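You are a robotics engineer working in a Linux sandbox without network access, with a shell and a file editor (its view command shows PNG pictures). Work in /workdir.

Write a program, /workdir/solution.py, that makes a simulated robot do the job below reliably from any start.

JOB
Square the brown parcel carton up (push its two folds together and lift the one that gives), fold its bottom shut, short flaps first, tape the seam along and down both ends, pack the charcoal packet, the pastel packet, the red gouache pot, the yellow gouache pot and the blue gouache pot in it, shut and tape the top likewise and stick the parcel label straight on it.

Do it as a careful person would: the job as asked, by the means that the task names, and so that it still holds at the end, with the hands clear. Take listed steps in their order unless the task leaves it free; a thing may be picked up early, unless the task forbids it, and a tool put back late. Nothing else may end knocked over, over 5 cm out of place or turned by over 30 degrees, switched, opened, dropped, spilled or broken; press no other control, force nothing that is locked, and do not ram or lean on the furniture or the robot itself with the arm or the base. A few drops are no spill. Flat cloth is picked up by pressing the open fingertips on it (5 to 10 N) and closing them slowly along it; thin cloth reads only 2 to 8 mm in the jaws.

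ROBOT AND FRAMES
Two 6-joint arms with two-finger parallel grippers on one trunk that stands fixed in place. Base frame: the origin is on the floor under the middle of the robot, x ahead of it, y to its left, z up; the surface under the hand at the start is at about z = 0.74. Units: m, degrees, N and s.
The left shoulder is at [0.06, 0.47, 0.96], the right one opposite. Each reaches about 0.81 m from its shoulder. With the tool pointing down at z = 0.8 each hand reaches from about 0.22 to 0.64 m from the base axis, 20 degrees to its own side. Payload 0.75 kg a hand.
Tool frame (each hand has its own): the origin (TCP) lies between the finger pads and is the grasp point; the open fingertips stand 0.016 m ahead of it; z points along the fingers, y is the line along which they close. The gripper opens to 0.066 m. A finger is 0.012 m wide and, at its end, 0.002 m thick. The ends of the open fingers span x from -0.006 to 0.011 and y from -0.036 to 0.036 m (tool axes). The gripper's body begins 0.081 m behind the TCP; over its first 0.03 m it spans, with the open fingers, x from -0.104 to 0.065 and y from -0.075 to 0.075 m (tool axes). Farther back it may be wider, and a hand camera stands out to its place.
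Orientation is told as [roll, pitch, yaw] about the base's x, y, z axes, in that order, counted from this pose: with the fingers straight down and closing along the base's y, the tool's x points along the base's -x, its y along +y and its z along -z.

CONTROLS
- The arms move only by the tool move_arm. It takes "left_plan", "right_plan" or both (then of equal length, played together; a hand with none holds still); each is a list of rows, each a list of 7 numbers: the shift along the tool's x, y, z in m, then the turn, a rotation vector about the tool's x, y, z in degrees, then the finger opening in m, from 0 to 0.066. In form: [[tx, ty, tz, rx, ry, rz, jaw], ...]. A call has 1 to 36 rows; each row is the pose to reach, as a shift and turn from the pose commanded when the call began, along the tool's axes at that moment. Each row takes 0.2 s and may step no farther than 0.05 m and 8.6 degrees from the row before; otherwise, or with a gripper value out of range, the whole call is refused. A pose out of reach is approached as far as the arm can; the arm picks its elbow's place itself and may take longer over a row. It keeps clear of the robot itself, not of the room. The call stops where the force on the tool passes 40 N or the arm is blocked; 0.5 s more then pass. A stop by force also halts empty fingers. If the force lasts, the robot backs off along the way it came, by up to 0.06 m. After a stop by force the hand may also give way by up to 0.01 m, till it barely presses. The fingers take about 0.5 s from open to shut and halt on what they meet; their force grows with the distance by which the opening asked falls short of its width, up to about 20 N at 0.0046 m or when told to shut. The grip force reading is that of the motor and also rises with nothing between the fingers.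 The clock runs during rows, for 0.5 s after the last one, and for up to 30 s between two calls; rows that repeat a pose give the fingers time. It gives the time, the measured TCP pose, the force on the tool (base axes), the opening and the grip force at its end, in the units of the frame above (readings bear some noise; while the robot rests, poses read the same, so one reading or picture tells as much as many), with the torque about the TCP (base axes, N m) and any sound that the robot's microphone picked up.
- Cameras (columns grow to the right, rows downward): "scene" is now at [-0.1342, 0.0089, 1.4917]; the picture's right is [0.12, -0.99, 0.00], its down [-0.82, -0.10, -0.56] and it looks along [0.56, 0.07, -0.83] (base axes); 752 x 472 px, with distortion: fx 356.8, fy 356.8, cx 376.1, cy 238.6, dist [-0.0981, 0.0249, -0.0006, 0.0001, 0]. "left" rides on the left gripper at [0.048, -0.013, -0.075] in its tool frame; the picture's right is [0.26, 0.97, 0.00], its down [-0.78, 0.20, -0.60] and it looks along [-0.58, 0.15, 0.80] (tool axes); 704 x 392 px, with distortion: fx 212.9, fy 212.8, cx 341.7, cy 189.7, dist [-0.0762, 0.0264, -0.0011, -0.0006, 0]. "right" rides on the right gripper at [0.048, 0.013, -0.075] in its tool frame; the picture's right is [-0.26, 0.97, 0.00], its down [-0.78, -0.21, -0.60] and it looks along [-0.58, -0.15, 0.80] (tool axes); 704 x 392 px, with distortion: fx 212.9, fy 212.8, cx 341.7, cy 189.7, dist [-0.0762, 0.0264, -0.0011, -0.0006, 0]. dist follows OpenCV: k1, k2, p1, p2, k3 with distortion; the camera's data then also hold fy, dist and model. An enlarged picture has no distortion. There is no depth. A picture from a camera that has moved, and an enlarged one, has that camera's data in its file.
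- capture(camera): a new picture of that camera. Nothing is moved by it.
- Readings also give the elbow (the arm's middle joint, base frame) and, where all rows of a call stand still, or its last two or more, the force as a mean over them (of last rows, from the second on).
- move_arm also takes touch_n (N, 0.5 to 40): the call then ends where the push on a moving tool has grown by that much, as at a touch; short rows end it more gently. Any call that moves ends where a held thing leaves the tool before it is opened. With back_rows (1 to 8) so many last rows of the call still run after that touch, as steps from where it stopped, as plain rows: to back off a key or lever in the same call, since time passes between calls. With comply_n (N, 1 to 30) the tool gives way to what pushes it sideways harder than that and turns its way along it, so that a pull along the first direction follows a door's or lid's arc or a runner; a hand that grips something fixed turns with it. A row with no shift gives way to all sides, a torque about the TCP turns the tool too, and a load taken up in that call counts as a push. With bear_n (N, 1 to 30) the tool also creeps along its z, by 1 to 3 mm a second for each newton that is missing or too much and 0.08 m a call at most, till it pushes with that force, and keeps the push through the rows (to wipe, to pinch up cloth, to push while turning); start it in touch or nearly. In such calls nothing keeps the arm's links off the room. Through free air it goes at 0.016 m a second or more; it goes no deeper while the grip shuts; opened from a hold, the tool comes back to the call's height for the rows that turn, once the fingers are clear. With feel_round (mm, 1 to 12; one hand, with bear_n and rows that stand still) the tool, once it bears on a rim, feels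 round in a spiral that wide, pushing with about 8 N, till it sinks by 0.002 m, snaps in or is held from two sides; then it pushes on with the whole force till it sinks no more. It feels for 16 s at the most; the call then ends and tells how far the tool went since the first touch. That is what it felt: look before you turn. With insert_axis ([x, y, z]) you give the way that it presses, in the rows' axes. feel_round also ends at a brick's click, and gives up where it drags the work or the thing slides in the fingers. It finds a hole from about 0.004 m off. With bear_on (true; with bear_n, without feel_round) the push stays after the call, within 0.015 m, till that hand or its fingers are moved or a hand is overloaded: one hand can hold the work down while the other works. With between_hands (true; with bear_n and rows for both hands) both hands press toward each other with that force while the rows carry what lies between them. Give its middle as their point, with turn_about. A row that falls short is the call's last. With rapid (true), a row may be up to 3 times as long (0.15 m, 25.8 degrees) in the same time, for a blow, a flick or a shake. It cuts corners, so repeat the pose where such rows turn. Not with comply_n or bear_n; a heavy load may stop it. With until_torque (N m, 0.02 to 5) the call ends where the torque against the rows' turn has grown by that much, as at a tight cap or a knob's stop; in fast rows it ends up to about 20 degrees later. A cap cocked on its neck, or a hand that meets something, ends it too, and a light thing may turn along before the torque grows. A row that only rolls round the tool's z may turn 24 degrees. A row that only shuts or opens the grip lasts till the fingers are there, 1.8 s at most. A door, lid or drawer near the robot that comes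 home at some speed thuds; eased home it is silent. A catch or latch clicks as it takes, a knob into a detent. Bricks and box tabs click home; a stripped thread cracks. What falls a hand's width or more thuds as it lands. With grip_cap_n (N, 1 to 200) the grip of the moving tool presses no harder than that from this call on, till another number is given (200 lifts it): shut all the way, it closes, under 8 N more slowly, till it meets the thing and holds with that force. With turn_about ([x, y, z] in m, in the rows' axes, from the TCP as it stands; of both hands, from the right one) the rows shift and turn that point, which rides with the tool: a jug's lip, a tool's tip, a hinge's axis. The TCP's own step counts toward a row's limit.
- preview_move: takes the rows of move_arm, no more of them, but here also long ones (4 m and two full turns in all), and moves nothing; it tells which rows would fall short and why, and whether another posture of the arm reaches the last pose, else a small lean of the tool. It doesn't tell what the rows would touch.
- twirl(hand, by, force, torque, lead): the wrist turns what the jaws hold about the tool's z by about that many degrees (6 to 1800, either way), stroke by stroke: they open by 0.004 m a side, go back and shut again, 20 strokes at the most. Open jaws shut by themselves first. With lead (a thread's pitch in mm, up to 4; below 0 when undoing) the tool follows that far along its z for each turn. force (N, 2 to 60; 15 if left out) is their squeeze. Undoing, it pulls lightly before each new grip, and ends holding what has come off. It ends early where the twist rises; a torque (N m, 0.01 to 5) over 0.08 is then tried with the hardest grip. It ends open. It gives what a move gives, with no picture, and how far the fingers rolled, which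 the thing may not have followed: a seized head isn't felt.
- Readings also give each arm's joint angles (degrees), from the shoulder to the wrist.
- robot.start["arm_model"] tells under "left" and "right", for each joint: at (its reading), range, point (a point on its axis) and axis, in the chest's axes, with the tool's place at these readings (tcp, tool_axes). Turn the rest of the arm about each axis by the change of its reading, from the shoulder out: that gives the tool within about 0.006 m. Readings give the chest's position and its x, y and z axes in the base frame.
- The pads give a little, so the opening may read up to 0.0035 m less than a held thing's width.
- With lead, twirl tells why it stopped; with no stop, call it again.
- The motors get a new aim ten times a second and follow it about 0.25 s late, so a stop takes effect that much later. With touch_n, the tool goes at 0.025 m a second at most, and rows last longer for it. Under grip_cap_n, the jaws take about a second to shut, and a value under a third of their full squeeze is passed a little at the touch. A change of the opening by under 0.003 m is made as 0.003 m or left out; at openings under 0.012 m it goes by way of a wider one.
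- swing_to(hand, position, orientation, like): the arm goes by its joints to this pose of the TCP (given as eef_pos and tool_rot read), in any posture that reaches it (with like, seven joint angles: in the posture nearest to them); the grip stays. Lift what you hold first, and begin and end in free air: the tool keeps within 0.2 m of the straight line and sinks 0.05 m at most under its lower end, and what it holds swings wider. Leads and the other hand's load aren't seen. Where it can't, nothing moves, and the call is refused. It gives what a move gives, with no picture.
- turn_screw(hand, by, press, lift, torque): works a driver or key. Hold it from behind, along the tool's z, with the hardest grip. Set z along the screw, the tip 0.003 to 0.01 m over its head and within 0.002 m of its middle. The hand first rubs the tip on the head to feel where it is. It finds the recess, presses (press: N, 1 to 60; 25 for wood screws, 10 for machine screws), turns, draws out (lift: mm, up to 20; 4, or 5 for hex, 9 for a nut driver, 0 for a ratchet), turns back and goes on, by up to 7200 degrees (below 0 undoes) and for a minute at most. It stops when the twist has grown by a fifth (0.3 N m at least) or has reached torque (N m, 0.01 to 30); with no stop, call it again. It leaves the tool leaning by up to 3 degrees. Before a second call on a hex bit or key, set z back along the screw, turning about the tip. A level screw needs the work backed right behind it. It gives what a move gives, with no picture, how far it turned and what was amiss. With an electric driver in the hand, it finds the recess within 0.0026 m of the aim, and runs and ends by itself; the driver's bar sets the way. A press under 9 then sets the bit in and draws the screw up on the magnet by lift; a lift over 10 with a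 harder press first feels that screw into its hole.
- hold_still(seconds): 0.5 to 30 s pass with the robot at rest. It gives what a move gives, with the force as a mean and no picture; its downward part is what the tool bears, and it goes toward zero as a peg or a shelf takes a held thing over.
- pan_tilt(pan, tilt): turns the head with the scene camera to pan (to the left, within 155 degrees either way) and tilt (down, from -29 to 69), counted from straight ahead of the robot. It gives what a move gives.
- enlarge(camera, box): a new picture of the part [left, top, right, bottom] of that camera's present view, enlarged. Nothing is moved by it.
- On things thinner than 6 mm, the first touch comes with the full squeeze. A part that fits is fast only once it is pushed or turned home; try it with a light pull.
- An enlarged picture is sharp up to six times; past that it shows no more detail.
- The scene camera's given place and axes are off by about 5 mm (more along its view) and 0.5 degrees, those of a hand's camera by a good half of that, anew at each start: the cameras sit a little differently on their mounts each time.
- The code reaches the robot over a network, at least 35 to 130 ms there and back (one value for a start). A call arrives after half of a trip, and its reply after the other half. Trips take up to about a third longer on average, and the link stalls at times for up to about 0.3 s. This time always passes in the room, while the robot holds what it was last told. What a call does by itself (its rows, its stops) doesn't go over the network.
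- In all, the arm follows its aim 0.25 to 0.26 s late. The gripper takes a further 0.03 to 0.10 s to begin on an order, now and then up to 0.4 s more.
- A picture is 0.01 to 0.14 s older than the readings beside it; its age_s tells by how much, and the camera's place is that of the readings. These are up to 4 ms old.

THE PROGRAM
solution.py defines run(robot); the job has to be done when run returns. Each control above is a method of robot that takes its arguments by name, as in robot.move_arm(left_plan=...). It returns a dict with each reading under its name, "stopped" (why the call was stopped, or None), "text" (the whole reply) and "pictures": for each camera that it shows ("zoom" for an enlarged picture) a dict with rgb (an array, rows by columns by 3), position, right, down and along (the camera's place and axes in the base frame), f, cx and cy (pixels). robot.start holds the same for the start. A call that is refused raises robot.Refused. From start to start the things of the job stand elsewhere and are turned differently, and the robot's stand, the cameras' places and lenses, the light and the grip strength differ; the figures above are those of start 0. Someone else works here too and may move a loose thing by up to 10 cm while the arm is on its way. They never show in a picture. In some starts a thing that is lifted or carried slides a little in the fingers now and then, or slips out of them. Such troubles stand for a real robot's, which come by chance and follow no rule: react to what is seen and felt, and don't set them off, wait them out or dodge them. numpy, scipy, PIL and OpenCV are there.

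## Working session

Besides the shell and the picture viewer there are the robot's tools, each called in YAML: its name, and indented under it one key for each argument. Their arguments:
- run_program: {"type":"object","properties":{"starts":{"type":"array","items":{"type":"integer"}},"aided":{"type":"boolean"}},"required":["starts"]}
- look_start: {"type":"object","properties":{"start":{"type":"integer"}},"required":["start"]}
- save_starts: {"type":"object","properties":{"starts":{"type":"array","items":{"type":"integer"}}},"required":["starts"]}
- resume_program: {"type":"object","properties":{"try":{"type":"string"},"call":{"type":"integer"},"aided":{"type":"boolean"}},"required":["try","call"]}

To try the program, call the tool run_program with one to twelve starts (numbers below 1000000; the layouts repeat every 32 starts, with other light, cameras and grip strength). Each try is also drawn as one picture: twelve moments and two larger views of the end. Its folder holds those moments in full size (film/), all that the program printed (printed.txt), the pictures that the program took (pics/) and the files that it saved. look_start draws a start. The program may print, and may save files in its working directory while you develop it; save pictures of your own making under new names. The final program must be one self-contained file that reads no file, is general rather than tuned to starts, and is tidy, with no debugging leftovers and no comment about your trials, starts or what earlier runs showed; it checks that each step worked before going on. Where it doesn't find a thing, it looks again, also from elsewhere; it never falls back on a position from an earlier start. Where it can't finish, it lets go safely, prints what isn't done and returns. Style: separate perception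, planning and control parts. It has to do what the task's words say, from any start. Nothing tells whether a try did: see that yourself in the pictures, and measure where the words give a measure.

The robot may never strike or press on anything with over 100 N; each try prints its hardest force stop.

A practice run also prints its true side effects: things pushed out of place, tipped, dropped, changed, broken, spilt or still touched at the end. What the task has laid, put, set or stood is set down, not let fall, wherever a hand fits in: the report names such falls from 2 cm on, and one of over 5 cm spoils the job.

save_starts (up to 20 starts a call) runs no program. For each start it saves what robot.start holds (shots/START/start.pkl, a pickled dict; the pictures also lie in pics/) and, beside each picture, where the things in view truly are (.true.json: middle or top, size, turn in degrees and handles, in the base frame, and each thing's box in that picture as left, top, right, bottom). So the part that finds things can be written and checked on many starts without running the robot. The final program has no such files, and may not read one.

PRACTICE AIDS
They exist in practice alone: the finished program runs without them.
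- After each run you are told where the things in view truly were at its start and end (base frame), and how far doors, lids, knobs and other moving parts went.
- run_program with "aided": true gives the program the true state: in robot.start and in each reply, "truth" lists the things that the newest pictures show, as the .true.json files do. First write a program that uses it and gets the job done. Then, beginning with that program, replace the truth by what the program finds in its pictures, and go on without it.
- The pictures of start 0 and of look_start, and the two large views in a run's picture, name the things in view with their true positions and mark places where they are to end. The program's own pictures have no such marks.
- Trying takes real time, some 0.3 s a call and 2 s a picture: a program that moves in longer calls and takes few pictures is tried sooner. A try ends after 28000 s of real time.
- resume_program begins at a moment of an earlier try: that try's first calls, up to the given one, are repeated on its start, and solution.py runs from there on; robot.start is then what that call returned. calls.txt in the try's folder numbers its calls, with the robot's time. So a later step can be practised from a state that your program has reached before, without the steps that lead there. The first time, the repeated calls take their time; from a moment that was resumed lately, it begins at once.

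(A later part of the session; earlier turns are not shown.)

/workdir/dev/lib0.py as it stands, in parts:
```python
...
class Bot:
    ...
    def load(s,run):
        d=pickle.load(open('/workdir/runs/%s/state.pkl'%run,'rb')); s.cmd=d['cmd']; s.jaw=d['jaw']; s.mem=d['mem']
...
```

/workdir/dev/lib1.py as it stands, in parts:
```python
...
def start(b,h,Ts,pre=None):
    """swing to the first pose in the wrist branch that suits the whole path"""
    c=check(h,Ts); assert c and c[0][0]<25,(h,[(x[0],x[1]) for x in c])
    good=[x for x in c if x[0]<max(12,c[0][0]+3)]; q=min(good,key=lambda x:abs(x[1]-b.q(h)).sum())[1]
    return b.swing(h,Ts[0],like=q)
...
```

View /workdir/dev/a.png

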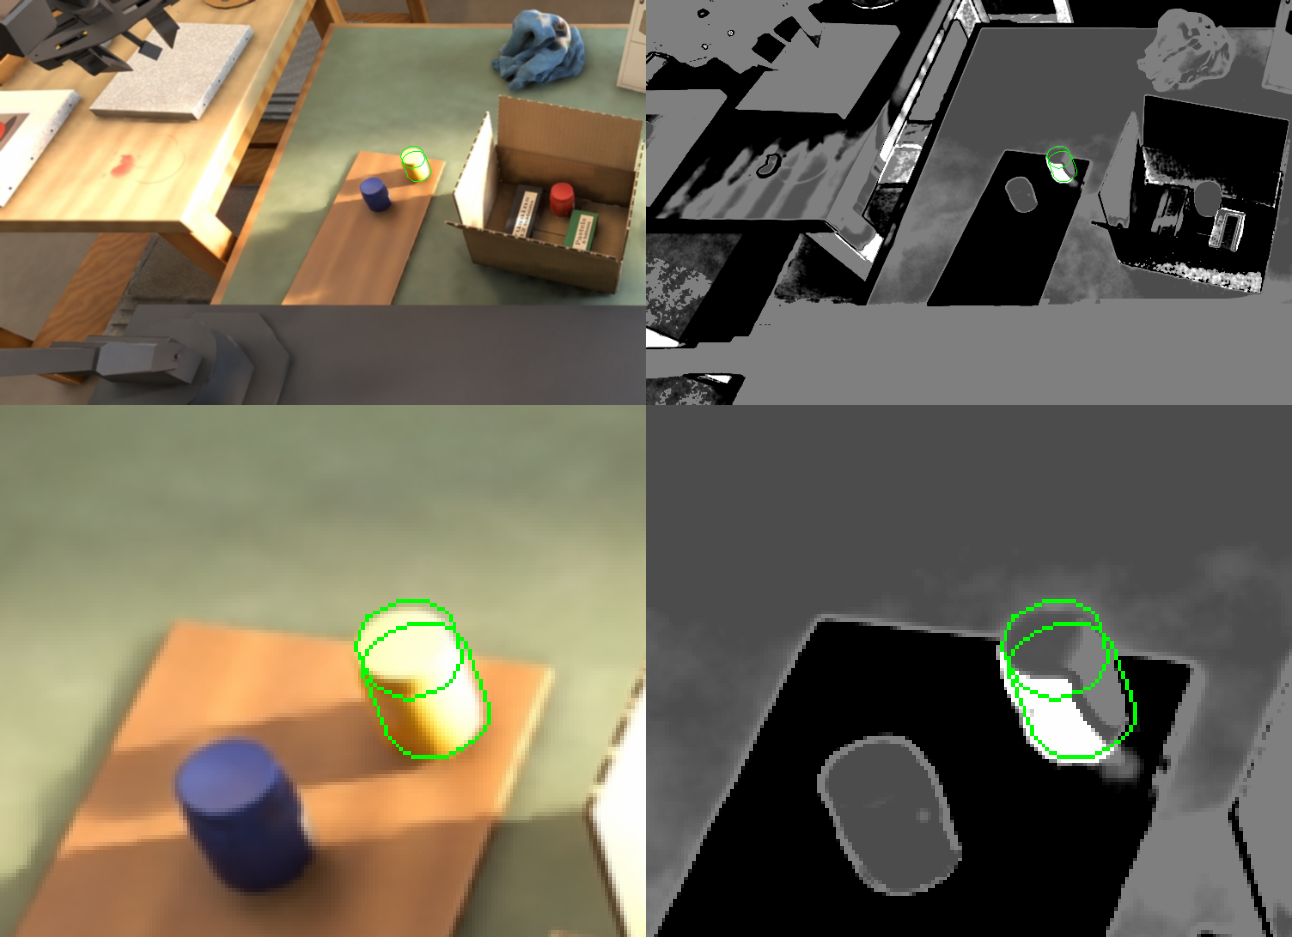

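```bash
cd /workdir; ls shots | sort -n | tr '\n' ' '; echo; ls shots/0; ls dev/*.py | tr '\n' ' '; cat dev/ds.py | head -40; sed -n 1,40p dev/layouts.py
```

```text
0 1 2 3 4 5 6 7 8 9 10 11 12 13 14 15 16 17 18 19 20 21 22 23 24 25 26 27 28 29 30 31 
pics
start.pkl
dev/aims.py dev/armfit.py dev/build.py dev/design.py dev/drift.py dev/dry.py dev/dry_patch.py dev/ds.py dev/ed.py dev/exp.py dev/exp_chain.py dev/exp_flip.py dev/exp_fold.py dev/exp_near.py dev/exp_near2.py dev/final_072.py dev/final_085.py dev/final_089.py dev/fit1.py dev/fit2.py dev/gunfit.py dev/lay.py dev/layouts.py dev/lg.py dev/lh.py dev/lib0.py dev/lib1.py dev/longstat.py dev/mont.py dev/nearstat.py dev/nearstat2.py dev/nearstat3.py dev/nearstat4.py dev/nearstat5.py dev/ortho.py dev/overlay.py dev/packtest.py dev/pv.py dev/rep.py dev/rep2.py dev/s1.py dev/shoulder.py dev/t1.py dev/t2.py dev/t3.py dev/t4.py dev/t5.py dev/t_aside.py dev/t_astr.py dev/t_card.py dev/t_clear.py dev/t_clear2.py dev/t_feed.py dev/t_g.py dev/t_gun.py dev/t_hang.py dev/t_lab.py dev/t_leaf.py dev/t_moved.py dev/t_p2.py dev/t_p3.py dev/t_p4.py dev/t_p5.py dev/t_p6.py dev/t_p7.py dev/t_peaks.py dev/t_room.py dev/t_things.py dev/t_wall.py dev/tile.py dev/tips.py dev/tips2.py dev/tqplan.py dev/truecarton.py dev/ver.py import sys,glob,pickle,cv2,numpy as np,os
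sys.dont_write_bytecode=True
for f in sorted(glob.glob('/workdir/dev/src/*.py')): exec(compile(open(f).read(),f,'exec'))
np.set_printoptions(precision=3,suppress=True,linewidth=200)
mm=lambda v:np.round(np.asarray(v)*1e3).astype(int)
def folders(run): return sorted(glob.glob('/workdir/runs/%03d_*'%run),key=lambda d:int(d.split('start')[-1]))
def shots(run,tag=None,start=None):
    out=[]
    for d in folders(run):
        st=int(d.split('start')[-1])
        if start is not None and st not in np.atleast_1d(start) or not os.path.exists(d+'/shots.pkl'): continue
        for s in pickle.load(open(d+'/shots.pkl','rb')):
            if tag is None or s['tag'].startswith(tag):
                s['pic']['rgb']=cv2.imdecode(s['pic']['rgb'],1); s['start']=st; s['run']=run; out.append(s)
    return out
def tile(ims,cols,scale=1,labels=None,out='/workdir/dev/a.png'):
    h,w=ims[0].shape[:2]; w,h=int(w*scale),int(h*scale); I=[]
    for i,im in enumerate(ims):
        im=cv2.resize(np.ascontiguousarray(im[:,:,::-1] if im.ndim==3 else np.dstack([im]*3)),(w,h),interpolation=cv2.INTER_AREA)
        if labels: cv2.putText(im,str(labels[i]),(3,14),0,.5,(0,0,0),3); cv2.putText(im,str(labels[i]),(3,14),0,.5,(0,255,255),1)
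        I.append(im)
    I+=[np.zeros_like(I[0])]*(-len(I)%cols); cv2.imwrite(out,np.vstack([np.hstack(I[i:i+cols]) for i in range(0,len(I),cols)]))
def sheet(S,cols,scale): tile([s['pic']['rgb'] for s in S],cols,scale,['%d %s %d'%(s['start'],s['tag'],s['n']) for s in S])
def proj(c,P):
    P=np.atleast_2d(P)-c['position']; z=P@c['along']; x=P@c['right']/z; y=P@c['down']/z
    k1,k2,p1,p2,k3=c.get('dist',[0]*5); r=x*x+y*y; g=1+k1*r+k2*r*r
    return np.column_stack([c['f']*(x*g+2*p1*x*y+p2*(r+2*x*x))+c['cx'],c.get('fy',c['f'])*(y*g+p1*(r+2*y*y)+2*p2*x*y)+c['cy']])
def onz(c,uv,z):
    uv=np.atleast_2d(np.asarray(uv,float)); K=np.array([[c['f'],0,c['cx']],[0,c.get('fy',c['f']),c['cy']],[0,0,1]])
    n=cv2.undistortPointsIter(uv.reshape(-1,1,2),K,np.asarray(c.get('dist',np.zeros(5)),float),None,None,(3,40,1e-8)).reshape(-1,2)
    d=n[:,:1]*c['right']+n[:,1:]*c['down']+c['along']; return c['position']+d*((z-c['position'][2])/d[:,2:])
def cuboid(t):
    s=np.array(t['size'])/2; return place(level(*t['centre'],t['yaw']),np.array(list(itertools.product(*[(-x,x) for x in s]))))
def nudged(c,v):
    R=Rotation.from_rotvec(v[3:]).as_matrix(); return {**c,'position':c['position']+v[:3],**{k:R@c[k] for k in('right','down','along')}}
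def truecam(S):
    """camera correction from truth boxes"""
    obs=[]
    for s in S:
        H,W=s['pic']['rgb'].shape[:2]
import json,glob,numpy as np
def layout(s):
    T={}
    for f in glob.glob('/workdir/shots/%d/**/*.true.json'%s,recursive=True):
        j=json.load(open(f)); j=j if isinstance(j,list) else j.get('things',j)
        for t in j: T[t['name']]=t
    return T
if __name__=='__main__':
  for s in range(32):
    T=layout(s); g=lambda n:'%3d %3d'%tuple(np.array(T[n]['centre'][:2])*1e3) if n in T else '  ?   ?'
    print('%2d'%s,'yaw %4d'%T.get('parcel goods board',{'yaw':999})['yaw'],' | '.join(g(n) for n in ('charcoal packet','pastel packet','red gouache pot','yellow gouache pot','blue gouache pot','small canvas')))
```

```bash
cd /workdir; cat dev/src/e_job.py
```

```text
# ======================================================================================
# The job
# ======================================================================================

WORK_AREA = {FLAT_CARTON: ([0.37, 0.03], 0.17), GUN: ([0.38, -0.27], 0.16), LABEL: ([0.42, -0.42], 0.15),
             **{good: ([0.41, 0.41], 0.2) for good in GOODS}}
ATTEMPTS, TRIES = 8, 5  # of a whole step, and of a part of it


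class Job:
    """Each step begins with a look, so that it can be tried again after any trouble."""

    def __init__(self, robot):
        self.arms = Arms(robot)
        self.eyes = Eyes(self.arms)
        self.gun = self.gun_home = self.gun_rest = self.hang = self.grip = self.carton = None
        self.untaped, self.misses = {}, Counter()
        self.failures = 0

    def steps(self):
        return [("calibrating", self.calibrate),
                ("drawing the tape gun aside", self.draw_gun_aside),
                ("squaring the carton", self.square),
                ("standing it bottom up", partial(self.stand_up, standing(FOLDING_PLACE, BOTTOM_UP_Z))),
                ("shutting and taping the bottom", partial(self.seal, FOLDING_PLACE, BOTTOM_TAPING_PLACE)),
                ("tipping the carton over", self.tip_over),
                ("standing it upright", partial(self.stand_up, standing(PACKING_PLACE, UPRIGHT_Z))),
                ("spreading its flaps", partial(self.spread_long_flaps, PACKING_PLACE)),
                *[(f"packing the {good.name}", partial(self.pack, good)) for good in GOODS],
                ("shutting and taping the top", partial(self.seal, PACKING_PLACE, TOP_TAPING_PLACE)),
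                ("putting the tape gun back", self.return_gun),
                ("sticking the label on", self.stick_label),
                ("pressing the label down", self.press_label)]

    def attempt(self, step):
        for self.failures in range(ATTEMPTS):
            try:
                if self.failures:
                    self.withdraw()
                return step()
            except Trouble as trouble:
                print('  !! TROUBLE', DEV.n, trouble)
                last = trouble
                if isinstance(trouble, Slipped):
                    self.hold_gun(None)
        with suppress(Trouble):
            self.withdraw()
        raise last

    def withdraw(self):
        """Puts the gun down, lets go of the carton and takes the hands out of the way."""
        arms = self.arms
        if self.grip is not None:
            self.put_gun_down()
        arms.busy.clear()
        working = [hand for hand in HANDS if not arms.parked(hand)]
        if working:
            arms.grip({hand: min(arms.width(hand) + 0.015, JAW_OPEN) for hand in working})
        for hand in working:
            arms.move({hand: away(hand, arms.wanted(hand))})
        self.park()

    def reach(self, paths):
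        """Brings hands to the start of their paths."""
        for hand, path in paths.items():
            self.arms.travel(hand, path)

    def park(self, hands=HANDS):
        for hand in hands:
            self.arms.park(hand)

    def hover(self, thing, frame, paths_for):
        """Brings the hands near a thing, and again if it has been moved meanwhile. Gives its frame."""
        for _ in range(TRIES):
            self.reach(paths_for(frame))
            before, frame = frame, self.eyes.find(thing, frame[:2, 3])
            if close(before, frame, 0.015, 10) and not self.arms.parked(*paths_for(frame)):
                return frame
            print('  !! MOVED', thing.name, fr(before), fr(frame), tru(thing.name))
        raise Trouble(f"the {thing.name} does not stay put")

    def look_at_carton(self, *other_states):
        self.park()
        self.carton = self.eyes.find_carton(self.carton, *other_states)
        return self.carton.frame

    def go_to_carton(self, jaws, paths):
        """Brings the hands to the start of their paths, and makes sure that the carton is still there."""
        self.arms.grip(jaws)
        self.reach(paths)
        self.check_carton()

    def check_carton(self):
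        seen = self.eyes.carton(self.carton)
        if seen is not None and not close(seen.frame, self.carton.frame, 0.02, 10):
            raise Trouble("the carton has been moved")

    # Getting ready --------------------------------------------------------------------

    def calibrate(self):
        arms, eyes = self.arms, self.eyes
        arms.grip({hand: JAW_OPEN for hand in HANDS})
        for hand in HANDS:
            arms.synchronise(hand)
            arms.glide(hand, [PARK_JOINTS])
        eyes.turn_head(0)
        eyes.learn_table_hue()
        for hand in HANDS:
            seen = 0
            for joints in SURVEY_POSTURES:
                arms.glide(hand, [joints, joints])
                seen += eyes.sight_fingertips(hand)
            arms.glide(hand, [PARK_JOINTS])
            if seen < len(SURVEY_POSTURES):
                raise Trouble(f"the {hand} fingertips are not to be seen")
        if eyes.update_calibration() > 0.002:
            raise Trouble("the camera and the arms do not agree")

    def feel_table(self, hand, tool):
        """Touches the table from just above it, and corrects the calibration by what is felt."""
        arms = self.arms
        corners = tip_corners(JAW_OPEN)
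        arms.follow({hand: raised(tool, TABLE_Z + 0.002 - place(tool, corners)[:, 2].min())}, step=0.01)
        if arms.feel_down(hand) and place(arms.measured(hand), corners)[:, 2].min() < TABLE_Z + 0.0055:
            self.eyes.calibration.touches += [(hand, arms.told(hand), corners, TABLE_Z)] * 3
            self.eyes.update_calibration()
        arms.move({hand: raised(tool, 0.015)}, step=0.01)

    def draw_gun_aside(self):
        self.gun = self.eyes.find(GUN, *WORK_AREA[GUN])
        self.gun_rest = gun_aside(self.eyes.find(LABEL, *WORK_AREA[LABEL]))
        self.draw_gun(self.gun_rest)

    def return_gun(self):
        self.bring_carton(LABELLING_PLACE, 0.02, 8)
        self.gun = self.eyes.find(GUN, self.gun[:2, 3])
        self.draw_gun(self.gun_home)

    def draw_gun(self, goal):
        """Slides the lying gun over the table."""
        self.grasp_gun(drawing_hold, FULL_GRIP, [drawing_hold(goal)])
        self.arms.follow({RIGHT: drawing_hold(goal)}, step=0.012)
        self.let_go_of_gun()
        self.gun = self.eyes.find(GUN, goal[:2, 3])
        if not close(self.gun, goal, 0.02, 12):
            raise Trouble("the gun has not come along")

    def settle_gun(self):
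        """Sees to it that the gun lies at its resting place, between the carton and the label feeder."""
        self.gun = self.eyes.find(GUN, self.gun_rest[:2, 3])
        print('   gun at', fr(self.gun), 'rest', fr(self.gun_rest), tru('red tape gun'))
        if not close(self.gun, self.gun_rest, 0.014, 6):
            self.draw_gun(self.gun_rest)

    def grasp_gun(self, hold, force, later):
        """Takes the lying gun by its handle, in a posture that also suits later poses."""
        arms = self.arms
        arms.grip({RIGHT: JAW_OPEN})
        self.gun = self.hover(GUN, self.gun, lambda gun: {RIGHT: [raised(hold(gun), 0.1), hold(gun), *later]})
        self.gun_home = self.gun if self.gun_home is None else self.gun_home
        arms.follow({RIGHT: [raised(hold(self.gun), 0.05), hold(self.gun)]}, step=0.015)
        arms.grip({RIGHT: 0.0}, force)
        if abs(arms.width(RIGHT) - HANDLE_WIDTH) > 0.005:
            raise Trouble("the gun's handle is not in the jaws")

    def let_go_of_gun(self):
        self.hold_gun(None)
        self.arms.grip({RIGHT: JAW_OPEN})
        self.arms.follow({RIGHT: raised(self.arms.wanted(RIGHT), np.clip(0.95 - self.arms.wanted(RIGHT)[2, 3], 0.02, 0.12))})
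        self.arms.park(RIGHT)

    # Squaring -------------------------------------------------------------------------

    def square(self):
        if self.carton is None or self.carton.angle < 15:
            self.carton = Tube.of(self.lay_carton_ready(), 2)
        self.open_carton(self.carton.flat, max(self.carton.angle - 8, 2), FOLD_HEIGHTS[self.failures % len(FOLD_HEIGHTS)])
        self.look_at_carton(*[Tube.of(self.carton.flat, angle) for angle in (2, 30)])
        if self.carton.angle < 55:
            raise Trouble("the carton does not stay open")

    def lay_carton_ready(self):
        """Slides the flat carton to where the fingers can get at both folds. Gives its frame."""
        arms, eyes = self.arms, self.eyes
        arms.grip({hand: JAW_OPEN for hand in HANDS})
        flat = eyes.find(FLAT_CARTON, *WORK_AREA[FLAT_CARTON])
        eyes.learn_backdrop(FLAT_CARTON.at(flat))
        goal = squaring_place(eyes.room(FLAT_CARTON.at(flat)))
        for attempt in range(TRIES):
            if close(flat, goal, 0.008 + 0.004 * attempt, 3 + attempt):
                return flat
            flat = self.hover(FLAT_CARTON, flat, lambda frame: both(on_flat_carton, [frame, frame, goal], [0.08, 0, 0]))
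            arms.follow(both(on_flat_carton, [flat] * 2, [0.02, -0.004]), step=0.012)
            arms.follow(both(on_flat_carton, [goal], [-0.004]), step=0.012, angle=2)
            arms.follow(both(on_flat_carton, [goal], [0.08]))
            flat = eyes.find(FLAT_CARTON, goal[:2, 3], 0.15)
            print('flat', fr(flat), 'goal', fr(goal))
        raise Trouble("the flat carton cannot be slid into the clear")

    def open_carton(self, flat, start, height):
        """Pushes the folds together and lifts the right one, to well beyond square for the creases to set."""
        arms, flat_still = self.arms, start < 5
        heights = {LEFT: 0.0, RIGHT: height}

        def folds(angles, squeezes=(None,)):
            return both(lambda hand, angle, squeeze: at_fold(hand, flat, angle, squeeze, heights[hand]),
                        angles, itertools.cycle(squeezes))

        def squeezed():
            return (arms.lag(RIGHT) - arms.lag(LEFT)) @ flat[:3, 0]

        beside = {hand: path[0] for hand, path in folds([start], [-0.012]).items()}
        later = folds(np.linspace(start, OVERBEND, 6))
        self.go_to_carton({hand: JAW_OPEN for hand in HANDS}, {hand: [raised(beside[hand], 0.08)] + later[hand] for hand in HANDS})
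        arms.follow({hand: raised(beside[hand], 0.02) for hand in HANDS})
        for hand in HANDS if flat_still else [LEFT]:
            self.feel_table(hand, beside[hand])
        for gap in np.linspace(0.012, 0.003, 6):
            arms.follow(folds([start], [-gap]), step=0.005, hold=1)
            for hand in HANDS:
                excess = arms.measured(hand)[2, 3] - beside[hand][2, 3]
                heights[hand] -= np.clip(excess, -0.001, 0.002) * (abs(excess) > 0.0007)
            print('   z', [float(round((arms.measured(hand)[2, 3] - beside[hand][2, 3]) * 1e3, 1)) for hand in HANDS], end='')
        arms.follow(folds([start]), step=0.005, hold=1)
        show(arms, 'pre'); angles('wall')
        angle = start
        for rising in np.array_split(np.arange(start + 2, 91, 2), 5):
            if squeezed() > (0.05 if angle < 50 else 0.03) or angle < 40 and flat_still and squeezed() < 0.012:
                break
            arms.follow(folds(rising), step=0.012)
            show(arms, 'th%d' % rising[-1]); angles('wall')
            angle = rising[-1]
        else:
            arms.follow(folds(np.arange(90, OVERBEND + 1, 5)), step=0.012)
            show(arms, 'over'); angles('wall')
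            arms.wait(30)
            back = np.arange(OVERBEND - 5, 84, -5)
            arms.follow(folds(back, np.interp(back, [90, 110], [0.002, 0.007])), step=0.015)
            start = angle = 85
        if angle > start:
            arms.follow(folds(np.linspace(angle, start, 8), [0.004]), step=0.015)
        arms.follow({hand: off_fold(hand, arms.wanted(hand), flat) for hand in HANDS}, step=0.012)
        self.carton = Tube.of(flat, 75)
        angles('wall')

    # Moving the carton ----------------------------------------------------------------

    def stand_up(self, goal):
        """Takes the lying carton by its near short flaps, squares it and stands it up."""
        if isinstance(self.carton, Tube):
            self.look_at_carton()
            lying = self.carton
            try:
                self.carry_by_flaps(1, standing_up(replace(lying, angle=90).frame, goal), lying.angle)
            finally:
                self.withdraw()
                self.look_at_carton(Carton(goal), lying)
        if isinstance(self.carton, Tube):
            raise Trouble("the carton is still lying")

    def carry_by_flaps(self, side, frames, angle=90.0):
        """Pinches both short flaps, takes the carton through the frames and leaves it there."""
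        arms, carton, count, round_flap = self.arms, self.carton.frame, len(frames), partial(round_short_flap, side)
        approach = both(round_flap, [raised(carton, 0.06), carton, carton], [angle] * 3, [0] * 3, [0.065, 0.05, 0])
        carrying = both(round_flap, frames, [90] * count, [0, 0] + [10] * (count - 2))
        self.go_to_carton({hand: 0.055 for hand in HANDS}, {hand: approach[hand] + carrying[hand] for hand in HANDS})
        arms.follow(approach, step=0.02)
        arms.grip({hand: 0.0 for hand in HANDS}, GENTLE_GRIP)
        show(arms, 'pinch'); angles('wall')
        if not all(0.001 < arms.width(hand) < 0.007 for hand in HANDS):
            raise Trouble("a flap is not in the jaws")
        arms.follow(carrying, step=0.016, angle=3.5, despite_slip=True)
        show(arms, 'down'); angles('wall')
        arms.grip({hand: PUSHING_JAW for hand in HANDS})
        arms.follow(both(round_flap, frames[-1:], [90], [10], [0.055]))
        self.park()

    def carry_by_walls(self, hold, frames):
        """Squeezes the carton between the hands, takes it through the frames and leaves it there."""
        arms, frame = self.arms, self.carton.frame

        def holding(frames, gap):
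            return both(hold.at, frames, [gap] * len(frames))

        approach = {hand: hold.way_to(hand, frame) for hand in HANDS}
        self.go_to_carton({hand: hold.jaw for hand in HANDS},
                          {hand: approach[hand] + holding(frames, 0.0)[hand] for hand in HANDS})
        arms.follow(approach)
        gap = -hold.squeeze
        arms.follow(holding([frame], gap), step=0.008, hold=1)
        for first in range(0, len(frames), 4):
            give = (arms.lag(RIGHT) - arms.lag(LEFT)) @ frame[:3, 0] / 2
            print(DEV.n, 'carry %d gap %d give %d' % (first, gap * 1e3, give * 1e3), holdrep(arms))
            if first and give < 0.3 * hold.squeeze:
                break
            gap = np.clip(gap + give - hold.squeeze, -hold.squeeze - 0.012, -hold.squeeze + 0.004)
            arms.follow(holding(frames[first:first + 4], gap), step=0.015, angle=3.5)
            frame = frames[first:first + 4][-1]
        arms.follow(holding([frame], 0.015), step=0.012)
        arms.follow({hand: hold.way_to(hand, frame)[::-1] for hand in HANDS})
        self.park()
< truncated lines 304-424 >
..._carton({LEFT: HOLDING_JAW}, {LEFT: path})
        self.arms.follow({LEFT: path}, step=0.015)
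        self.arms.busy.add(LEFT)

    # Packing --------------------------------------------------------------------------

    def pack(self, good):
        """Takes one of the goods from the board, and sets it down in its slot."""
        self.bring_carton(PACKING_PLACE, 0.03, 14)
        arms, eyes, carton = self.arms, self.eyes, self.carton.frame
        others = [eyes.spot(other, *WORK_AREA[other]) for other in GOODS[GOODS.index(good) + 1:]]
        shape = eyes.shape_of(good, *WORK_AREA[good]) if self.failures else good
        found = eyes.find(shape, *WORK_AREA[good])
        if within(carton, found):
            return
        grip = goods_grip(good, found, low=self.failures > 0)
        way_in = [frame @ grip for frame in into_slot(good, carton)]

        def way_down(frame):
            return way_to_goods(shape, frame, grip, carton, [other for other in others if other is not None], way_in)

        arms.grip({LEFT: JAW_OPEN})
        found = self.hover(shape, found, lambda frame: {LEFT: way_down(frame) + way_down(frame)[:1] + way_in})
        high, above, hold = way_down(found)
        arms.follow({LEFT: [high, above]}, hold=1)
        arms.take_up_lag(LEFT)
        seen = eyes.spot(shape, found[:2, 3], 0.11)
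        print('   above', None if seen is None else mm(seen[:2, 3] - found[:2, 3]))
        if seen is not None and moved(seen, found, 0.014, 15):
            raise Trouble(f"the {good.name} has been moved")
        arms.follow({LEFT: hold}, step=0.012)
        if arms.lag(LEFT)[2] > 0.007:
            raise Trouble(f"a finger has come down on the {good.name}")
        print(good.name, 'found', fr(found), 'true', tru(good.name))
        arms.grip({LEFT: 0.0}, GENTLE_GRIP)
        show(arms, 'grip', [LEFT])
        if not 0.034 < arms.width(LEFT) < 0.056:
            raise Trouble(f"the {good.name} is not in the jaws")
        try:
            arms.follow({LEFT: [high, way_in[0]]}, step=0.02)
            self.check_carton()
            self.lower_into_slot(way_in, SLIDE_IN_JAWS if good.round else 0.012)
        except Slipped:
            raise
        except Trouble:
            arms.follow({LEFT: [raised(arms.wanted(LEFT), high[2, 3] - arms.wanted(LEFT)[2, 3]), high, hold]})
            raise
        show(arms, 'set', [LEFT]); inhand(self, good, grip)
        arms.grip({LEFT: arms.width(LEFT) + 0.009})
        arms.follow({LEFT: [raised(way_in[3], 0.03), way_in[1], way_in[0]]}, step=0.015)
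        inhand(self, good, grip)

    def lower_into_slot(self, way_in, doubt):
        """Feels the held thing down onto the carton's floor, which it may meet earlier by so much."""
        arms = self.arms
        arms.follow({LEFT: way_in[1:3]}, step=0.02, hold=1, tries=1)
        if np.linalg.norm(arms.lag(LEFT)) > 0.02:
            raise Trouble("something is in the way in the carton")
        arms.take_up_lag(LEFT)
        arms.follow({LEFT: raised(way_in[3], doubt)}, step=0.008)
        arms.feel_down(LEFT, doubt + 0.005)

    # Taping ---------------------------------------------------------------------------

    def take_gun(self):
        """Lifts the gun in a light grip, so that it swings down onto its rest, and then grips it hard."""
        arms, carton = self.arms, self.carton.frame
        strokes = [gun_on(carton, *waypoint) for stroke in STROKES for waypoint in stroke.coming]
        for _ in range(TRIES):
            way = way_to_seam(self.gun, carton)
            self.grasp_gun(gun_hold, SWINGING_GRIP, lifting(self.gun) + [frame @ gun_grip() for frame in way + strokes])
            self.hold_gun((GUN_HANG, GUN_SLIDE))
            try:
                arms.follow({RIGHT: lifting(self.gun)}, step=0.015, hold=3)
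                arms.grip({RIGHT: 0.0}, FULL_GRIP)
                show(arms, 'lifted', [RIGHT], True)
                self.move_gun(way_to_seam(self.gun, carton))
                self.look_at_held_gun(sideways=True)
                if abs(self.hang[0] - GUN_HANG) < 7:
                    return
                print('  !! HANG', DEV.n, self.hang)
                self.put_gun_down()
            except Slipped:
                print('  !! SLIPPED', DEV.n)
                self.let_go_of_gun()
            self.settle_gun()
        raise Trouble("the gun keeps sliding in the jaws")

    def hold_gun(self, hang):
        """Notes how the gun hangs in the right hand, or with None that it does not."""
        self.hang, self.grip = hang, None if hang is None else gun_grip(*hang)
        self.arms.load[RIGHT] = NO_LOAD if hang is None else (GUN_MASS, place(invert(self.grip), GUN_WEIGHT_AT))
        (self.arms.busy.discard if hang is None else self.arms.busy.add)(RIGHT)

    def look_at_held_gun(self, sideways):
        """How far the gun has slid along its handle shows only where the camera sees it from the side."""
        seen = self.eyes.held_gun(self.hang, (5, 0.008 * sideways))
        self.hold_gun(self.hang if seen is None else seen)

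    def move_gun(self, frames, **options):
        self.arms.follow({RIGHT: [frame @ self.grip for frame in frames]}, **options)

    def roll(self, waypoints, shift, **options):
        seam = self.carton.frame @ pose(shift)
        self.move_gun([gun_on(seam, *waypoint) for waypoint in waypoints], **options)

    def held_gun_frame(self):
        return self.arms.wanted(RIGHT) @ invert(self.grip)

    def roller_lag(self):
        roller = place(invert(self.grip), ROLLER)
        return place(self.arms.measured(RIGHT), roller) - place(self.arms.wanted(RIGHT), roller)

    def stroke(self, stroke, shift):
        """Lays tape along one face. Gives how often it is heard to come off the roll."""
        arms, pressing, rolling = self.arms, np.array(stroke.pressing, float), np.array(stroke.rolling)
        normal = unit(self.carton.frame[:3, :3] @ (pressing[0] * -X if pressing[0] else Z))
        self.roll(stroke.coming, shift, step=0.015)
        arms.anchor(RIGHT)
        self.look_at_held_gun(sideways=False)
        depth, heard = -0.016, arms.sounds.count("rip")
        self.roll([stroke.coming[-1], rolling[0] + depth * pressing], shift, step=0.01, hold=1)
        arms.take_up_lag(RIGHT)
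        while depth < stroke.deepest and self.roller_lag() @ normal < stroke.firm:
            depth += np.clip(0.6 * (stroke.firm - self.roller_lag() @ normal), 0.004, 0.006)
            self.roll([rolling[0] + depth * pressing], shift, step=0.005, hold=1)
        leaving = stroke.leaving
        for waypoint in rolling:
            self.roll([waypoint + depth * pressing], shift, step=0.007, angle=3)
            if waypoint[1] < 0.02: rep = gunrep(self, waypoint + depth * pressing)
            if np.linalg.norm(np.cross(self.roller_lag(), normal)) > SNAGGED_LAG:
                print('  !! SNAG', DEV.n, mm(self.roller_lag()))
                leaving = stroke.coming[::-1]
                break
            depth = min(depth + np.clip(stroke.firm - self.roller_lag() @ normal, 0.0, 0.002), stroke.deepest + 0.004)
        print(rep, 'depth', mm(depth), 'rips', arms.sounds.count('rip') - heard, 'shift', mm(shift))
        self.roll(leaving, shift, step=0.012)
        return arms.sounds.count("rip") - heard

    def tape(self, astride):
        """Tapes the seam that the left hand holds shut, and goes again over what is seen to have stayed bare."""
        arms, eyes = self.arms, self.eyes
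        for _ in range(3):
            self.carton = eyes.carton(self.carton, behind=gun_bulk(self.held_gun_frame())) or self.carton
            carton = self.carton.frame
            for stroke in [stroke for stroke in STROKES if stroke in self.untaped]:
                if stroke in STROKES[2:] and astride:
                    if ALONG_FAR_HALF in self.untaped:
                        break
                    arms.follow({LEFT: [astride_seam(carton, -0.02), beside_seam(carton, -0.02), beside_seam(carton, 0.016)]},
                                step=0.015)
                    astride = False
                sidestep = stroke.sidesteps[self.misses[stroke] % len(stroke.sidesteps)]
                heard = self.stroke(stroke, self.untaped[stroke] + sidestep * Y)
                self.misses[stroke] += not heard
                if heard > 1:
                    del self.untaped[stroke]
            self.move_gun(off_carton(carton, self.held_gun_frame()) + [beyond_carton(carton)])
            self.review_tape(eyes.look(place(carton, LID * Z), 0.17), STROKES[1:])
            if not self.untaped:
                return
            self.look_at_held_gun(sideways=True)

    def review_tape(self, view, strokes):
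        """Notes which of the strokes a picture shows to be done, and shifts the others toward their bare spots.

        Tells whether it shows that of all of them.
        """
        telling = True
        for stroke in strokes:
            shown = [taped(view, self.carton.frame, spot, stroke.contrast) for spot in stroke.spots]
            print('   tape', STROKES.index(stroke), ''.join({None: '?', True: '#', False: '.'}[s] for s in shown))
            bare = [spot for spot, covered in zip(stroke.spots, shown) if covered is False]
            if bare:
                self.untaped[stroke] = np.clip(np.mean(bare, axis=0) - np.mean(stroke.spots, axis=0), -0.008, 0.008)
            elif None in shown:
                telling = False
            else:
                self.untaped.pop(stroke, None)
        return telling

    def inspect_tape(self):
        """Looks over the whole length of the tape, with the hands off the carton."""
        arms, carton = self.arms, self.look_at_carton(*self.carton.sprung())
        self.review_tape(self.eyes.look(place(carton, LID * Z), 0.17), STROKES[1:])
        way = behind_far_wall(carton)
        arms.grip({RIGHT: JAW_OPEN})
        arms.travel(RIGHT, way)
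        for tool in way[1:]:
            arms.follow({RIGHT: tool})
            if self.review_tape(self.eyes.look_from(RIGHT), [UP_FAR_WALL]):
                break
        arms.follow({RIGHT: way[0]})
        self.park()
        if self.untaped:
            raise Trouble("the tape has not taken all along")

    def put_gun_down(self):
        """Stands the gun on its roller and lowers the handle, in a light grip that lets it swing back."""
        arms, carton = self.arms, self.carton.frame
        way = way_to_seam(self.gun_rest, carton)[::-1]
        leaving = off_carton(carton, arms.wanted(RIGHT) @ invert(gun_grip())) + way[:1]
        arms.follow({RIGHT: [frame @ gun_grip() for frame in leaving]})
        self.look_at_held_gun(sideways=True)
        arms.follow({RIGHT: [frame @ gun_grip() for frame in way]})
        touching_down, *lowering = laying_down(self.gun_rest, *self.hang)
        arms.follow({RIGHT: [raised(touching_down, 0.09), raised(touching_down, 0.01)]})
        arms.follow({RIGHT: raised(touching_down, -0.004)}, step=0.005)
        arms.grip({RIGHT: 0.0}, SWINGING_GRIP)
        arms.load[RIGHT] = NO_LOAD
        arms.follow({RIGHT: lowering}, step=0.012)
        show(arms, 'flat', [RIGHT]); print(tru('red tape gun'))
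        self.let_go_of_gun()

    # Labelling ------------------------------------------------------------------------

    def peel_label(self, later):
        """Pinches the end of the label that stands out from its feeder, and peels it off."""
        arms = self.arms
        arms.grip({RIGHT: 0.03})
        label = self.hover(LABEL, self.eyes.find(LABEL, *WORK_AREA[LABEL]),
                           lambda frame: {RIGHT: to_label(frame) + peeling(frame) + later})
        arms.follow({RIGHT: to_label(label)[:3]}, step=0.015, hold=1)
        arms.take_up_lag(RIGHT)
        arms.follow({RIGHT: to_label(label)[2:]}, step=0.008, hold=1)
        arms.grip({RIGHT: 0.0}, FULL_GRIP)
        arms.busy.add(RIGHT)
        arms.follow({RIGHT: peeling(label)}, step=0.008)
        pic(self, 'peeled')

    def stick_label(self):
        spot = label_place(self.look_at_carton())
        if not (self.failures and self.eyes.stuck_label(spot) is not None):
            self.peel_label([frame @ label_grip() for frame in [raised(laying(spot)[0], 0.06)] + laying(spot)])
            self.carton = self.eyes.carton(self.carton) or self.carton
            self.lay_label(label_place(self.carton.frame))

    def lay_label(self, spot):
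        """Lays the label on from its free end, which the left hand then holds while the right one lets go."""
        arms, eyes, grip, frames = self.arms, self.eyes, label_grip(), laying(spot)
        arms.follow({RIGHT: raised(frames[0], 0.06) @ grip})
        for height in (0.035, 0.018):
            arms.follow({RIGHT: raised(frames[0], height) @ grip}, step=0.008, hold=1)
            arms.take_up_lag(RIGHT)
            pic(self, 'hover')
            seen = eyes.held_label()
            if seen is None and eyes.spot(LABEL, *WORK_AREA[LABEL]) is not None:
                raise Trouble("the label has stayed on its feeder")
            grip = grip if seen is None else seen
        arms.follow({RIGHT: [frame @ grip for frame in [raised(frames[0], 0.012)] + frames]}, step=0.005)
        pic(self, 'laid')
        pressing = [on_label(spot, 0.015, depth, PUSHING_JAW) for depth in (-0.08, -0.01, 0.006)]
        arms.grip({LEFT: PUSHING_JAW})
        arms.travel(LEFT, pressing)
        arms.follow({LEFT: pressing}, step=0.012)
        arms.busy.discard(RIGHT)
        arms.grip({RIGHT: 0.012})
        arms.follow({RIGHT: off_label(arms.wanted(RIGHT), spot)}, step=0.006)
        pic(self, 'off')
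        arms.follow({LEFT: pressing[0]})

    def press_label(self):
        """Presses the label down spot by spot, and checks that it lies straight."""
        arms, label = self.arms, self.find_stuck_label()
        for jaw in (0.022, 0.056):
            dabs = dabbing(label, jaw)
            arms.grip({LEFT: jaw})
            arms.travel(LEFT, [raised(dabs[0][0], 0.05), *dabs[0], *dabs[-1]])
            for over, on in dabs:
                arms.follow({LEFT: [raised(arms.wanted(LEFT), 0.015), over, on]}, step=0.012, hold=1)
            show(arms, 'dab', [LEFT])
            arms.follow({LEFT: raised(arms.wanted(LEFT), 0.06)})
        if not close(self.find_stuck_label(), label_place(self.carton.frame), 0.03, 6):
            raise Trouble("the label is not straight")
        print(lab(), truebox())

    def find_stuck_label(self):
        label = self.eyes.stuck_label(label_place(self.look_at_carton()))
        if label is None:
            raise Trouble("the label is not on the carton")
        return label


def run(robot):
    job = Job(robot)
    steps = job.steps()
    for index, (name, step) in enumerate(steps):
        try:
            job.attempt(step)
        except Trouble as trouble:
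            print(f"Stopped because {trouble}. Not done: {', '.join(name for name, _ in steps[index:])}.")
            return
    print("The parcel is packed, taped and labelled.")
```

save_starts:
  starts: [200,201,202,203,204,205,206,207,208,209,210,211,212,213,214,215,216,217,218,219]

```text
shots/200: start.pkl, pics/000_scene.true.json, pics/000_right.true.json, pics/000_left.true.json
shots/201: start.pkl, pics/000_scene.true.json, pics/000_right.true.json, pics/000_left.true.json
shots/202: start.pkl, pics/000_scene.true.json, pics/000_right.true.json, pics/000_left.true.json
shots/203: start.pkl, pics/000_scene.true.json, pics/000_right.true.json, pics/000_left.true.json
shots/204: start.pkl, pics/000_scene.true.json, pics/000_right.true.json, pics/000_left.true.json
shots/205: start.pkl, pics/000_scene.true.json, pics/000_right.true.json, pics/000_left.true.json
shots/206: start.pkl, pics/000_scene.true.json, pics/000_right.true.json, pics/000_left.true.json
shots/207: start.pkl, pics/000_scene.true.json, pics/000_right.true.json, pics/000_left.true.json
shots/208: start.pkl, pics/000_scene.true.json, pics/000_right.true.json, pics/000_left.true.json
shots/209: start.pkl, pics/000_scene.true.json, pics/000_right.true.json, pics/000_left.true.json
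shots/210: start.pkl, pics/000_scene.true.json, pics/000_right.true.json, pics/000_left.true.json
shots/211: start.pkl, pics/000_scene.true.json, pics/000_right.true.json, pics/000_left.true.json
shots/212: start.pkl, pics/000_scene.true.json, pics/000_right.true.json, pics/000_left.true.json
shots/213: start.pkl, pics/000_scene.true.json, pics/000_right.true.json, pics/000_left.true.json
shots/214: start.pkl, pics/000_scene.true.json, pics/000_right.true.json, pics/000_left.true.json
shots/215: start.pkl, pics/000_scene.true.json, pics/000_right.true.json, pics/000_left.true.json
shots/216: start.pkl, pics/000_scene.true.json, pics/000_right.true.json, pics/000_left.true.json
shots/217: start.pkl, pics/000_scene.true.json, pics/000_right.true.json, pics/000_left.true.json
shots/218: start.pkl, pics/000_scene.true.json, pics/000_right.true.json, pics/000_left.true.json
shots/219: start.pkl, pics/000_scene.true.json, pics/000_right.true.json, pics/000_left.true.json
```

```bash
cd /workdir; cat dev/t_things.py; cat dev/aims.py; cat runs/089_start114/printed.txt; ls runs/089_start114 runs/089_start114/film
```

```text
exec(open('/workdir/dev/ds.py').read())
ims=[]
for st in [0,1,2,5,6,7,9,10,12,13]:
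    S={s['tag']:s for s in shots(42,None,st)}; T=S['gun']['truth']; th=hue(st,42); R=[]
    for tag,things,near,reach in(('flat',[FLAT_CARTON],[.37,.03],.15),('goods',GOODS,[.4,.42],.22),('gun',[GUN,LABEL],[.38,-.36],.2)):
        v=View(S[tag]['pic'],table_hue=th); v.hide([DECK])
        for t in things:
            F=locate(v,t,near,reach); n={'tape gun':'red tape gun','label':'parcel label','carton':'carton back wall'}.get(t.name,t.name)
            if F is None: print(st,'none',t.name); continue
            if n in T:
                c=np.array(T[n]['centre'][:2]); y=T[n].get('yaw',0)
                if t is FLAT_CARTON: y=T['carton inside']['yaw']; c=c-.0845*np.array(cos_sin(y))
                R.append((t,F,c,y,v,agreement(v,v.only_seen(t.colour(v)),t.at(F))))
    def res(x):
        o=[]
        for t,F,c,y,v,a in R:
            P=F[:3,3]+t.size[2]*.6*Z; v.camera=v.told; px=v.project(P); v.camera=v.told@Calibration._unpack(np.r_[x,np.zeros(12)])[0]; o+=list((v.on_level(px,P[2])[:2]-c)*1e3)
        return np.r_[o,x]
    r=least_squares(res,np.zeros(6)); e=r.fun[:-6].reshape(-1,2)
    print('%2d'%st,' | '.join('%s %+.0f %+.0f %+.0f %d/%d'%(t.name[:3],*d,wrap(yaw_of(F)-y,90)*(len(t.yaws)>1),a[1]*100,a[2]*100) for (t,F,c,y,v,a),d in zip(R,e)))
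"""aims.py run start [from to]: where each zoom picture of a run was aimed (on the level of the goods)"""
from pv import *
run,s=map(int,sys.argv[1:3]); a,b=map(int,sys.argv[3:5]) if len(sys.argv)>3 else (0,9999); out=[]
for f in sorted(glob.glob('/workdir/runs/%03d_start%d/pics/*_zoom.json'%(run,s)),key=lambda f:int(f.split('/')[-1].split('_')[0])):
    n=int(f.split('/')[-1].split('_')[0]); j=json.load(open(f))
    if not a<=n<=b: continue
    if j['position'][2]<1.3: out.append('%d:hand'%n); continue
    d=np.array(j['along'])+np.array(j['right'])*(376-j['cx'])/j['f']+np.array(j['down'])*(236-j['cy'])/j['f']; p=np.array(j['position'])+d*(.75-j['position'][2])/d[2]
    t='%d,%d'%(p[0]*100,p[1]*100)
    if out and out[-1].split(':')[1].rstrip('+')==t: out[-1]+='+'
    else: out.append('%d:%s'%(n,t))
print(' '.join(out))
Stopped because the yellow gouache pot is not to be seen. Not done: packing the yellow gouache pot, packing the blue gouache pot, shutting and taping the top, putting the tape gun back, sticking the label on, pressing the label down.
runs/089_start114:
calls.txt
film
film.png
pics
printed.txt
solution.py

runs/089_start114/film:
00_0s.png
01_119s.png
02_266s.png
03_657s.png
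04_1015s.png
05_1203s.png
06_1227s.png
07_1262s.png
08_1279s.png
09_1298s.png
10_1314s.png
11_1323s.png
```

save_starts:
  starts: [220,221,222,223,224,225,226,227,228,229,230,231,232,233,234,235,236,237,238,239]

```text
shots/220: start.pkl, pics/000_scene.true.json, pics/000_right.true.json, pics/000_left.true.json
shots/221: start.pkl, pics/000_scene.true.json, pics/000_right.true.json, pics/000_left.true.json
shots/222: start.pkl, pics/000_scene.true.json, pics/000_right.true.json, pics/000_left.true.json
shots/223: start.pkl, pics/000_scene.true.json, pics/000_right.true.json, pics/000_left.true.json
shots/224: start.pkl, pics/000_scene.true.json, pics/000_right.true.json, pics/000_left.true.json
shots/225: start.pkl, pics/000_scene.true.json, pics/000_right.true.json, pics/000_left.true.json
shots/226: start.pkl, pics/000_scene.true.json, pics/000_right.true.json, pics/000_left.true.json
shots/227: start.pkl, pics/000_scene.true.json, pics/000_right.true.json, pics/000_left.true.json
shots/228: start.pkl, pics/000_scene.true.json, pics/000_right.true.json, pics/000_left.true.json
shots/229: start.pkl, pics/000_scene.true.json, pics/000_right.true.json, pics/000_left.true.json
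shots/230: start.pkl, pics/000_scene.true.json, pics/000_right.true.json, pics/000_left.true.json
shots/231: start.pkl, pics/000_scene.true.json, pics/000_right.true.json, pics/000_left.true.json
shots/232: start.pkl, pics/000_scene.true.json, pics/000_right.true.json, pics/000_left.true.json
shots/233: start.pkl, pics/000_scene.true.json, pics/000_right.true.json, pics/000_left.true.json
shots/234: start.pkl, pics/000_scene.true.json, pics/000_right.true.json, pics/000_left.true.json
shots/235: start.pkl, pics/000_scene.true.json, pics/000_right.true.json, pics/000_left.true.json
shots/236: start.pkl, pics/000_scene.true.json, pics/000_right.true.json, pics/000_left.true.json
shots/237: start.pkl, pics/000_scene.true.json, pics/000_right.true.json, pics/000_left.true.json
shots/238: start.pkl, pics/000_scene.true.json, pics/000_right.true.json, pics/000_left.true.json
shots/239: start.pkl, pics/000_scene.true.json, pics/000_right.true.json, pics/000_left.true.json
```

save_starts:
  starts: [240,241,242,243,244,245,246,247,248,249,250,251,252,253,254,255,256,257,258,259]

```text
shots/240: start.pkl, pics/000_scene.true.json, pics/000_right.true.json, pics/000_left.true.json
shots/241: start.pkl, pics/000_scene.true.json, pics/000_right.true.json, pics/000_left.true.json
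shots/242: start.pkl, pics/000_scene.true.json, pics/000_right.true.json, pics/000_left.true.json
shots/243: start.pkl, pics/000_scene.true.json, pics/000_right.true.json, pics/000_left.true.json
shots/244: start.pkl, pics/000_scene.true.json, pics/000_right.true.json, pics/000_left.true.json
shots/245: start.pkl, pics/000_scene.true.json, pics/000_right.true.json, pics/000_left.true.json
shots/246: start.pkl, pics/000_scene.true.json, pics/000_right.true.json, pics/000_left.true.json
shots/247: start.pkl, pics/000_scene.true.json, pics/000_right.true.json, pics/000_left.true.json
shots/248: start.pkl, pics/000_scene.true.json, pics/000_right.true.json, pics/000_left.true.json
shots/249: start.pkl, pics/000_scene.true.json, pics/000_right.true.json, pics/000_left.true.json
shots/250: start.pkl, pics/000_scene.true.json, pics/000_right.true.json, pics/000_left.true.json
shots/251: start.pkl, pics/000_scene.true.json, pics/000_right.true.json, pics/000_left.true.json
shots/252: start.pkl, pics/000_scene.true.json, pics/000_right.true.json, pics/000_left.true.json
shots/253: start.pkl, pics/000_scene.true.json, pics/000_right.true.json, pics/000_left.true.json
shots/254: start.pkl, pics/000_scene.true.json, pics/000_right.true.json, pics/000_left.true.json
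shots/255: start.pkl, pics/000_scene.true.json, pics/000_right.true.json, pics/000_left.true.json
shots/256: start.pkl, pics/000_scene.true.json, pics/000_right.true.json, pics/000_left.true.json
shots/257: start.pkl, pics/000_scene.true.json, pics/000_right.true.json, pics/000_left.true.json
shots/258: start.pkl, pics/000_scene.true.json, pics/000_right.true.json, pics/000_left.true.json
shots/259: start.pkl, pics/000_scene.true.json, pics/000_right.true.json, pics/000_left.true.json
```

save_starts:
  starts: [260,261,262,263,264,265,266,267,268,269,270,271,272,273,274,275,276,277,278,279]

```text
shots/260: start.pkl, pics/000_scene.true.json, pics/000_right.true.json, pics/000_left.true.json
shots/261: start.pkl, pics/000_scene.true.json, pics/000_right.true.json, pics/000_left.true.json
shots/262: start.pkl, pics/000_scene.true.json, pics/000_right.true.json, pics/000_left.true.json
shots/263: start.pkl, pics/000_scene.true.json, pics/000_right.true.json, pics/000_left.true.json
shots/264: start.pkl, pics/000_scene.true.json, pics/000_right.true.json, pics/000_left.true.json
shots/265: start.pkl, pics/000_scene.true.json, pics/000_right.true.json, pics/000_left.true.json
shots/266: start.pkl, pics/000_scene.true.json, pics/000_right.true.json, pics/000_left.true.json
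shots/267: start.pkl, pics/000_scene.true.json, pics/000_right.true.json, pics/000_left.true.json
shots/268: start.pkl, pics/000_scene.true.json, pics/000_right.true.json, pics/000_left.true.json
shots/269: start.pkl, pics/000_scene.true.json, pics/000_right.true.json, pics/000_left.true.json
shots/270: start.pkl, pics/000_scene.true.json, pics/000_right.true.json, pics/000_left.true.json
shots/271: start.pkl, pics/000_scene.true.json, pics/000_right.true.json, pics/000_left.true.json
shots/272: start.pkl, pics/000_scene.true.json, pics/000_right.true.json, pics/000_left.true.json
shots/273: start.pkl, pics/000_scene.true.json, pics/000_right.true.json, pics/000_left.true.json
shots/274: start.pkl, pics/000_scene.true.json, pics/000_right.true.json, pics/000_left.true.json
shots/275: start.pkl, pics/000_scene.true.json, pics/000_right.true.json, pics/000_left.true.json
shots/276: start.pkl, pics/000_scene.true.json, pics/000_right.true.json, pics/000_left.true.json
shots/277: start.pkl, pics/000_scene.true.json, pics/000_right.true.json, pics/000_left.true.json
shots/278: start.pkl, pics/000_scene.true.json, pics/000_right.true.json, pics/000_left.true.json
shots/279: start.pkl, pics/000_scene.true.json, pics/000_right.true.json, pics/000_left.true.json
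```

```bash
cd /workdir/dev; python3 aims.py 89 114 100 600; sed -n 1,3p ../runs/089_start114/calls.txt | cut -c1-200; python3 - <<'E'
import pickle
s=pickle.load(open('/workdir/shots/200/start.pkl','rb')); print(s.keys()); print({k:(v if k!='rgb' else v.shape) for k,v in s['pictures']['scene'].items()})
E
```

```text
132:57,10 133:57,11 141:57,10+ 152:43,0+ 169:33,-31 170:43,0+ 185:45,-8 189:46,-8+ 201:33,-31 208:89,-45 209:47,-8 211:87,-27 235:100,-23 252:90,-16 265:42,11 287:53,-8 289:92,-46 302:47,-8 303:51,-7 307:hand 310:46,-6 314:46,-7 324:52,4++ 342:57,4++ 360:48,5++ 375:54,5++ 389:60,5++ 403:66,5++ 417:61,6 423:62,6 432:39,6++ 445:38,6 446:41,43++++ 453:46,21+ 461:38,6 462:41,43+++++ 470:22,38 472:23,38 477:38,4+ 493:41,43+++ 499:32,37+ 506:38,4+ 520:41,43++ 525:49,38 527:49,39 536:38,4 537:41,43+++ 544:49,39 546:50,39 550:38,4+ 571:41,43+ 573:41,44 576:41,43 581:27,-4 584:38,4 585:41,43++ 588:41,44 591:41,43 596:27,-4 599:38,4 600:41,42
1 1.4 s move_arm
2 2.2 s swing_to
3 3.8 s move_arm
dict_keys(['stopped', 'text', 't', 'left_eef_pos', 'left_tool_rot', 'left_wrist_force', 'left_wrist_torque', 'left_grip_width', 'left_grip_force', 'left_joint angles', 'left_elbow', 'right_eef_pos', 'right_tool_rot', 'right_wrist_force', 'right_wrist_torque', 'right_grip_width', 'right_grip_force', 'right_joint angles', 'right_elbow', 'chest position', 'chest axes', 'head pan, tilt', 'pictures', 'arm_model'])
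{'position': array([-1.2380e-01, -5.0000e-04,  1.5055e+00]), 'right': array([-0.0065, -1.    ,  0.    ]), 'down': array([-0.7159,  0.0046, -0.6982]), 'along': array([ 0.6981, -0.0045, -0.716 ]), 'f': 399.8, 'cx': 376.1, 'cy': 238.6, 'fy': 399.8, 'dist': array([-0.0981,  0.0249, -0.0006,  0.0001,  0.    ]), 'model': 'radial', 'age_s': 0.034, 'rgb': (472, 752, 3)}
```

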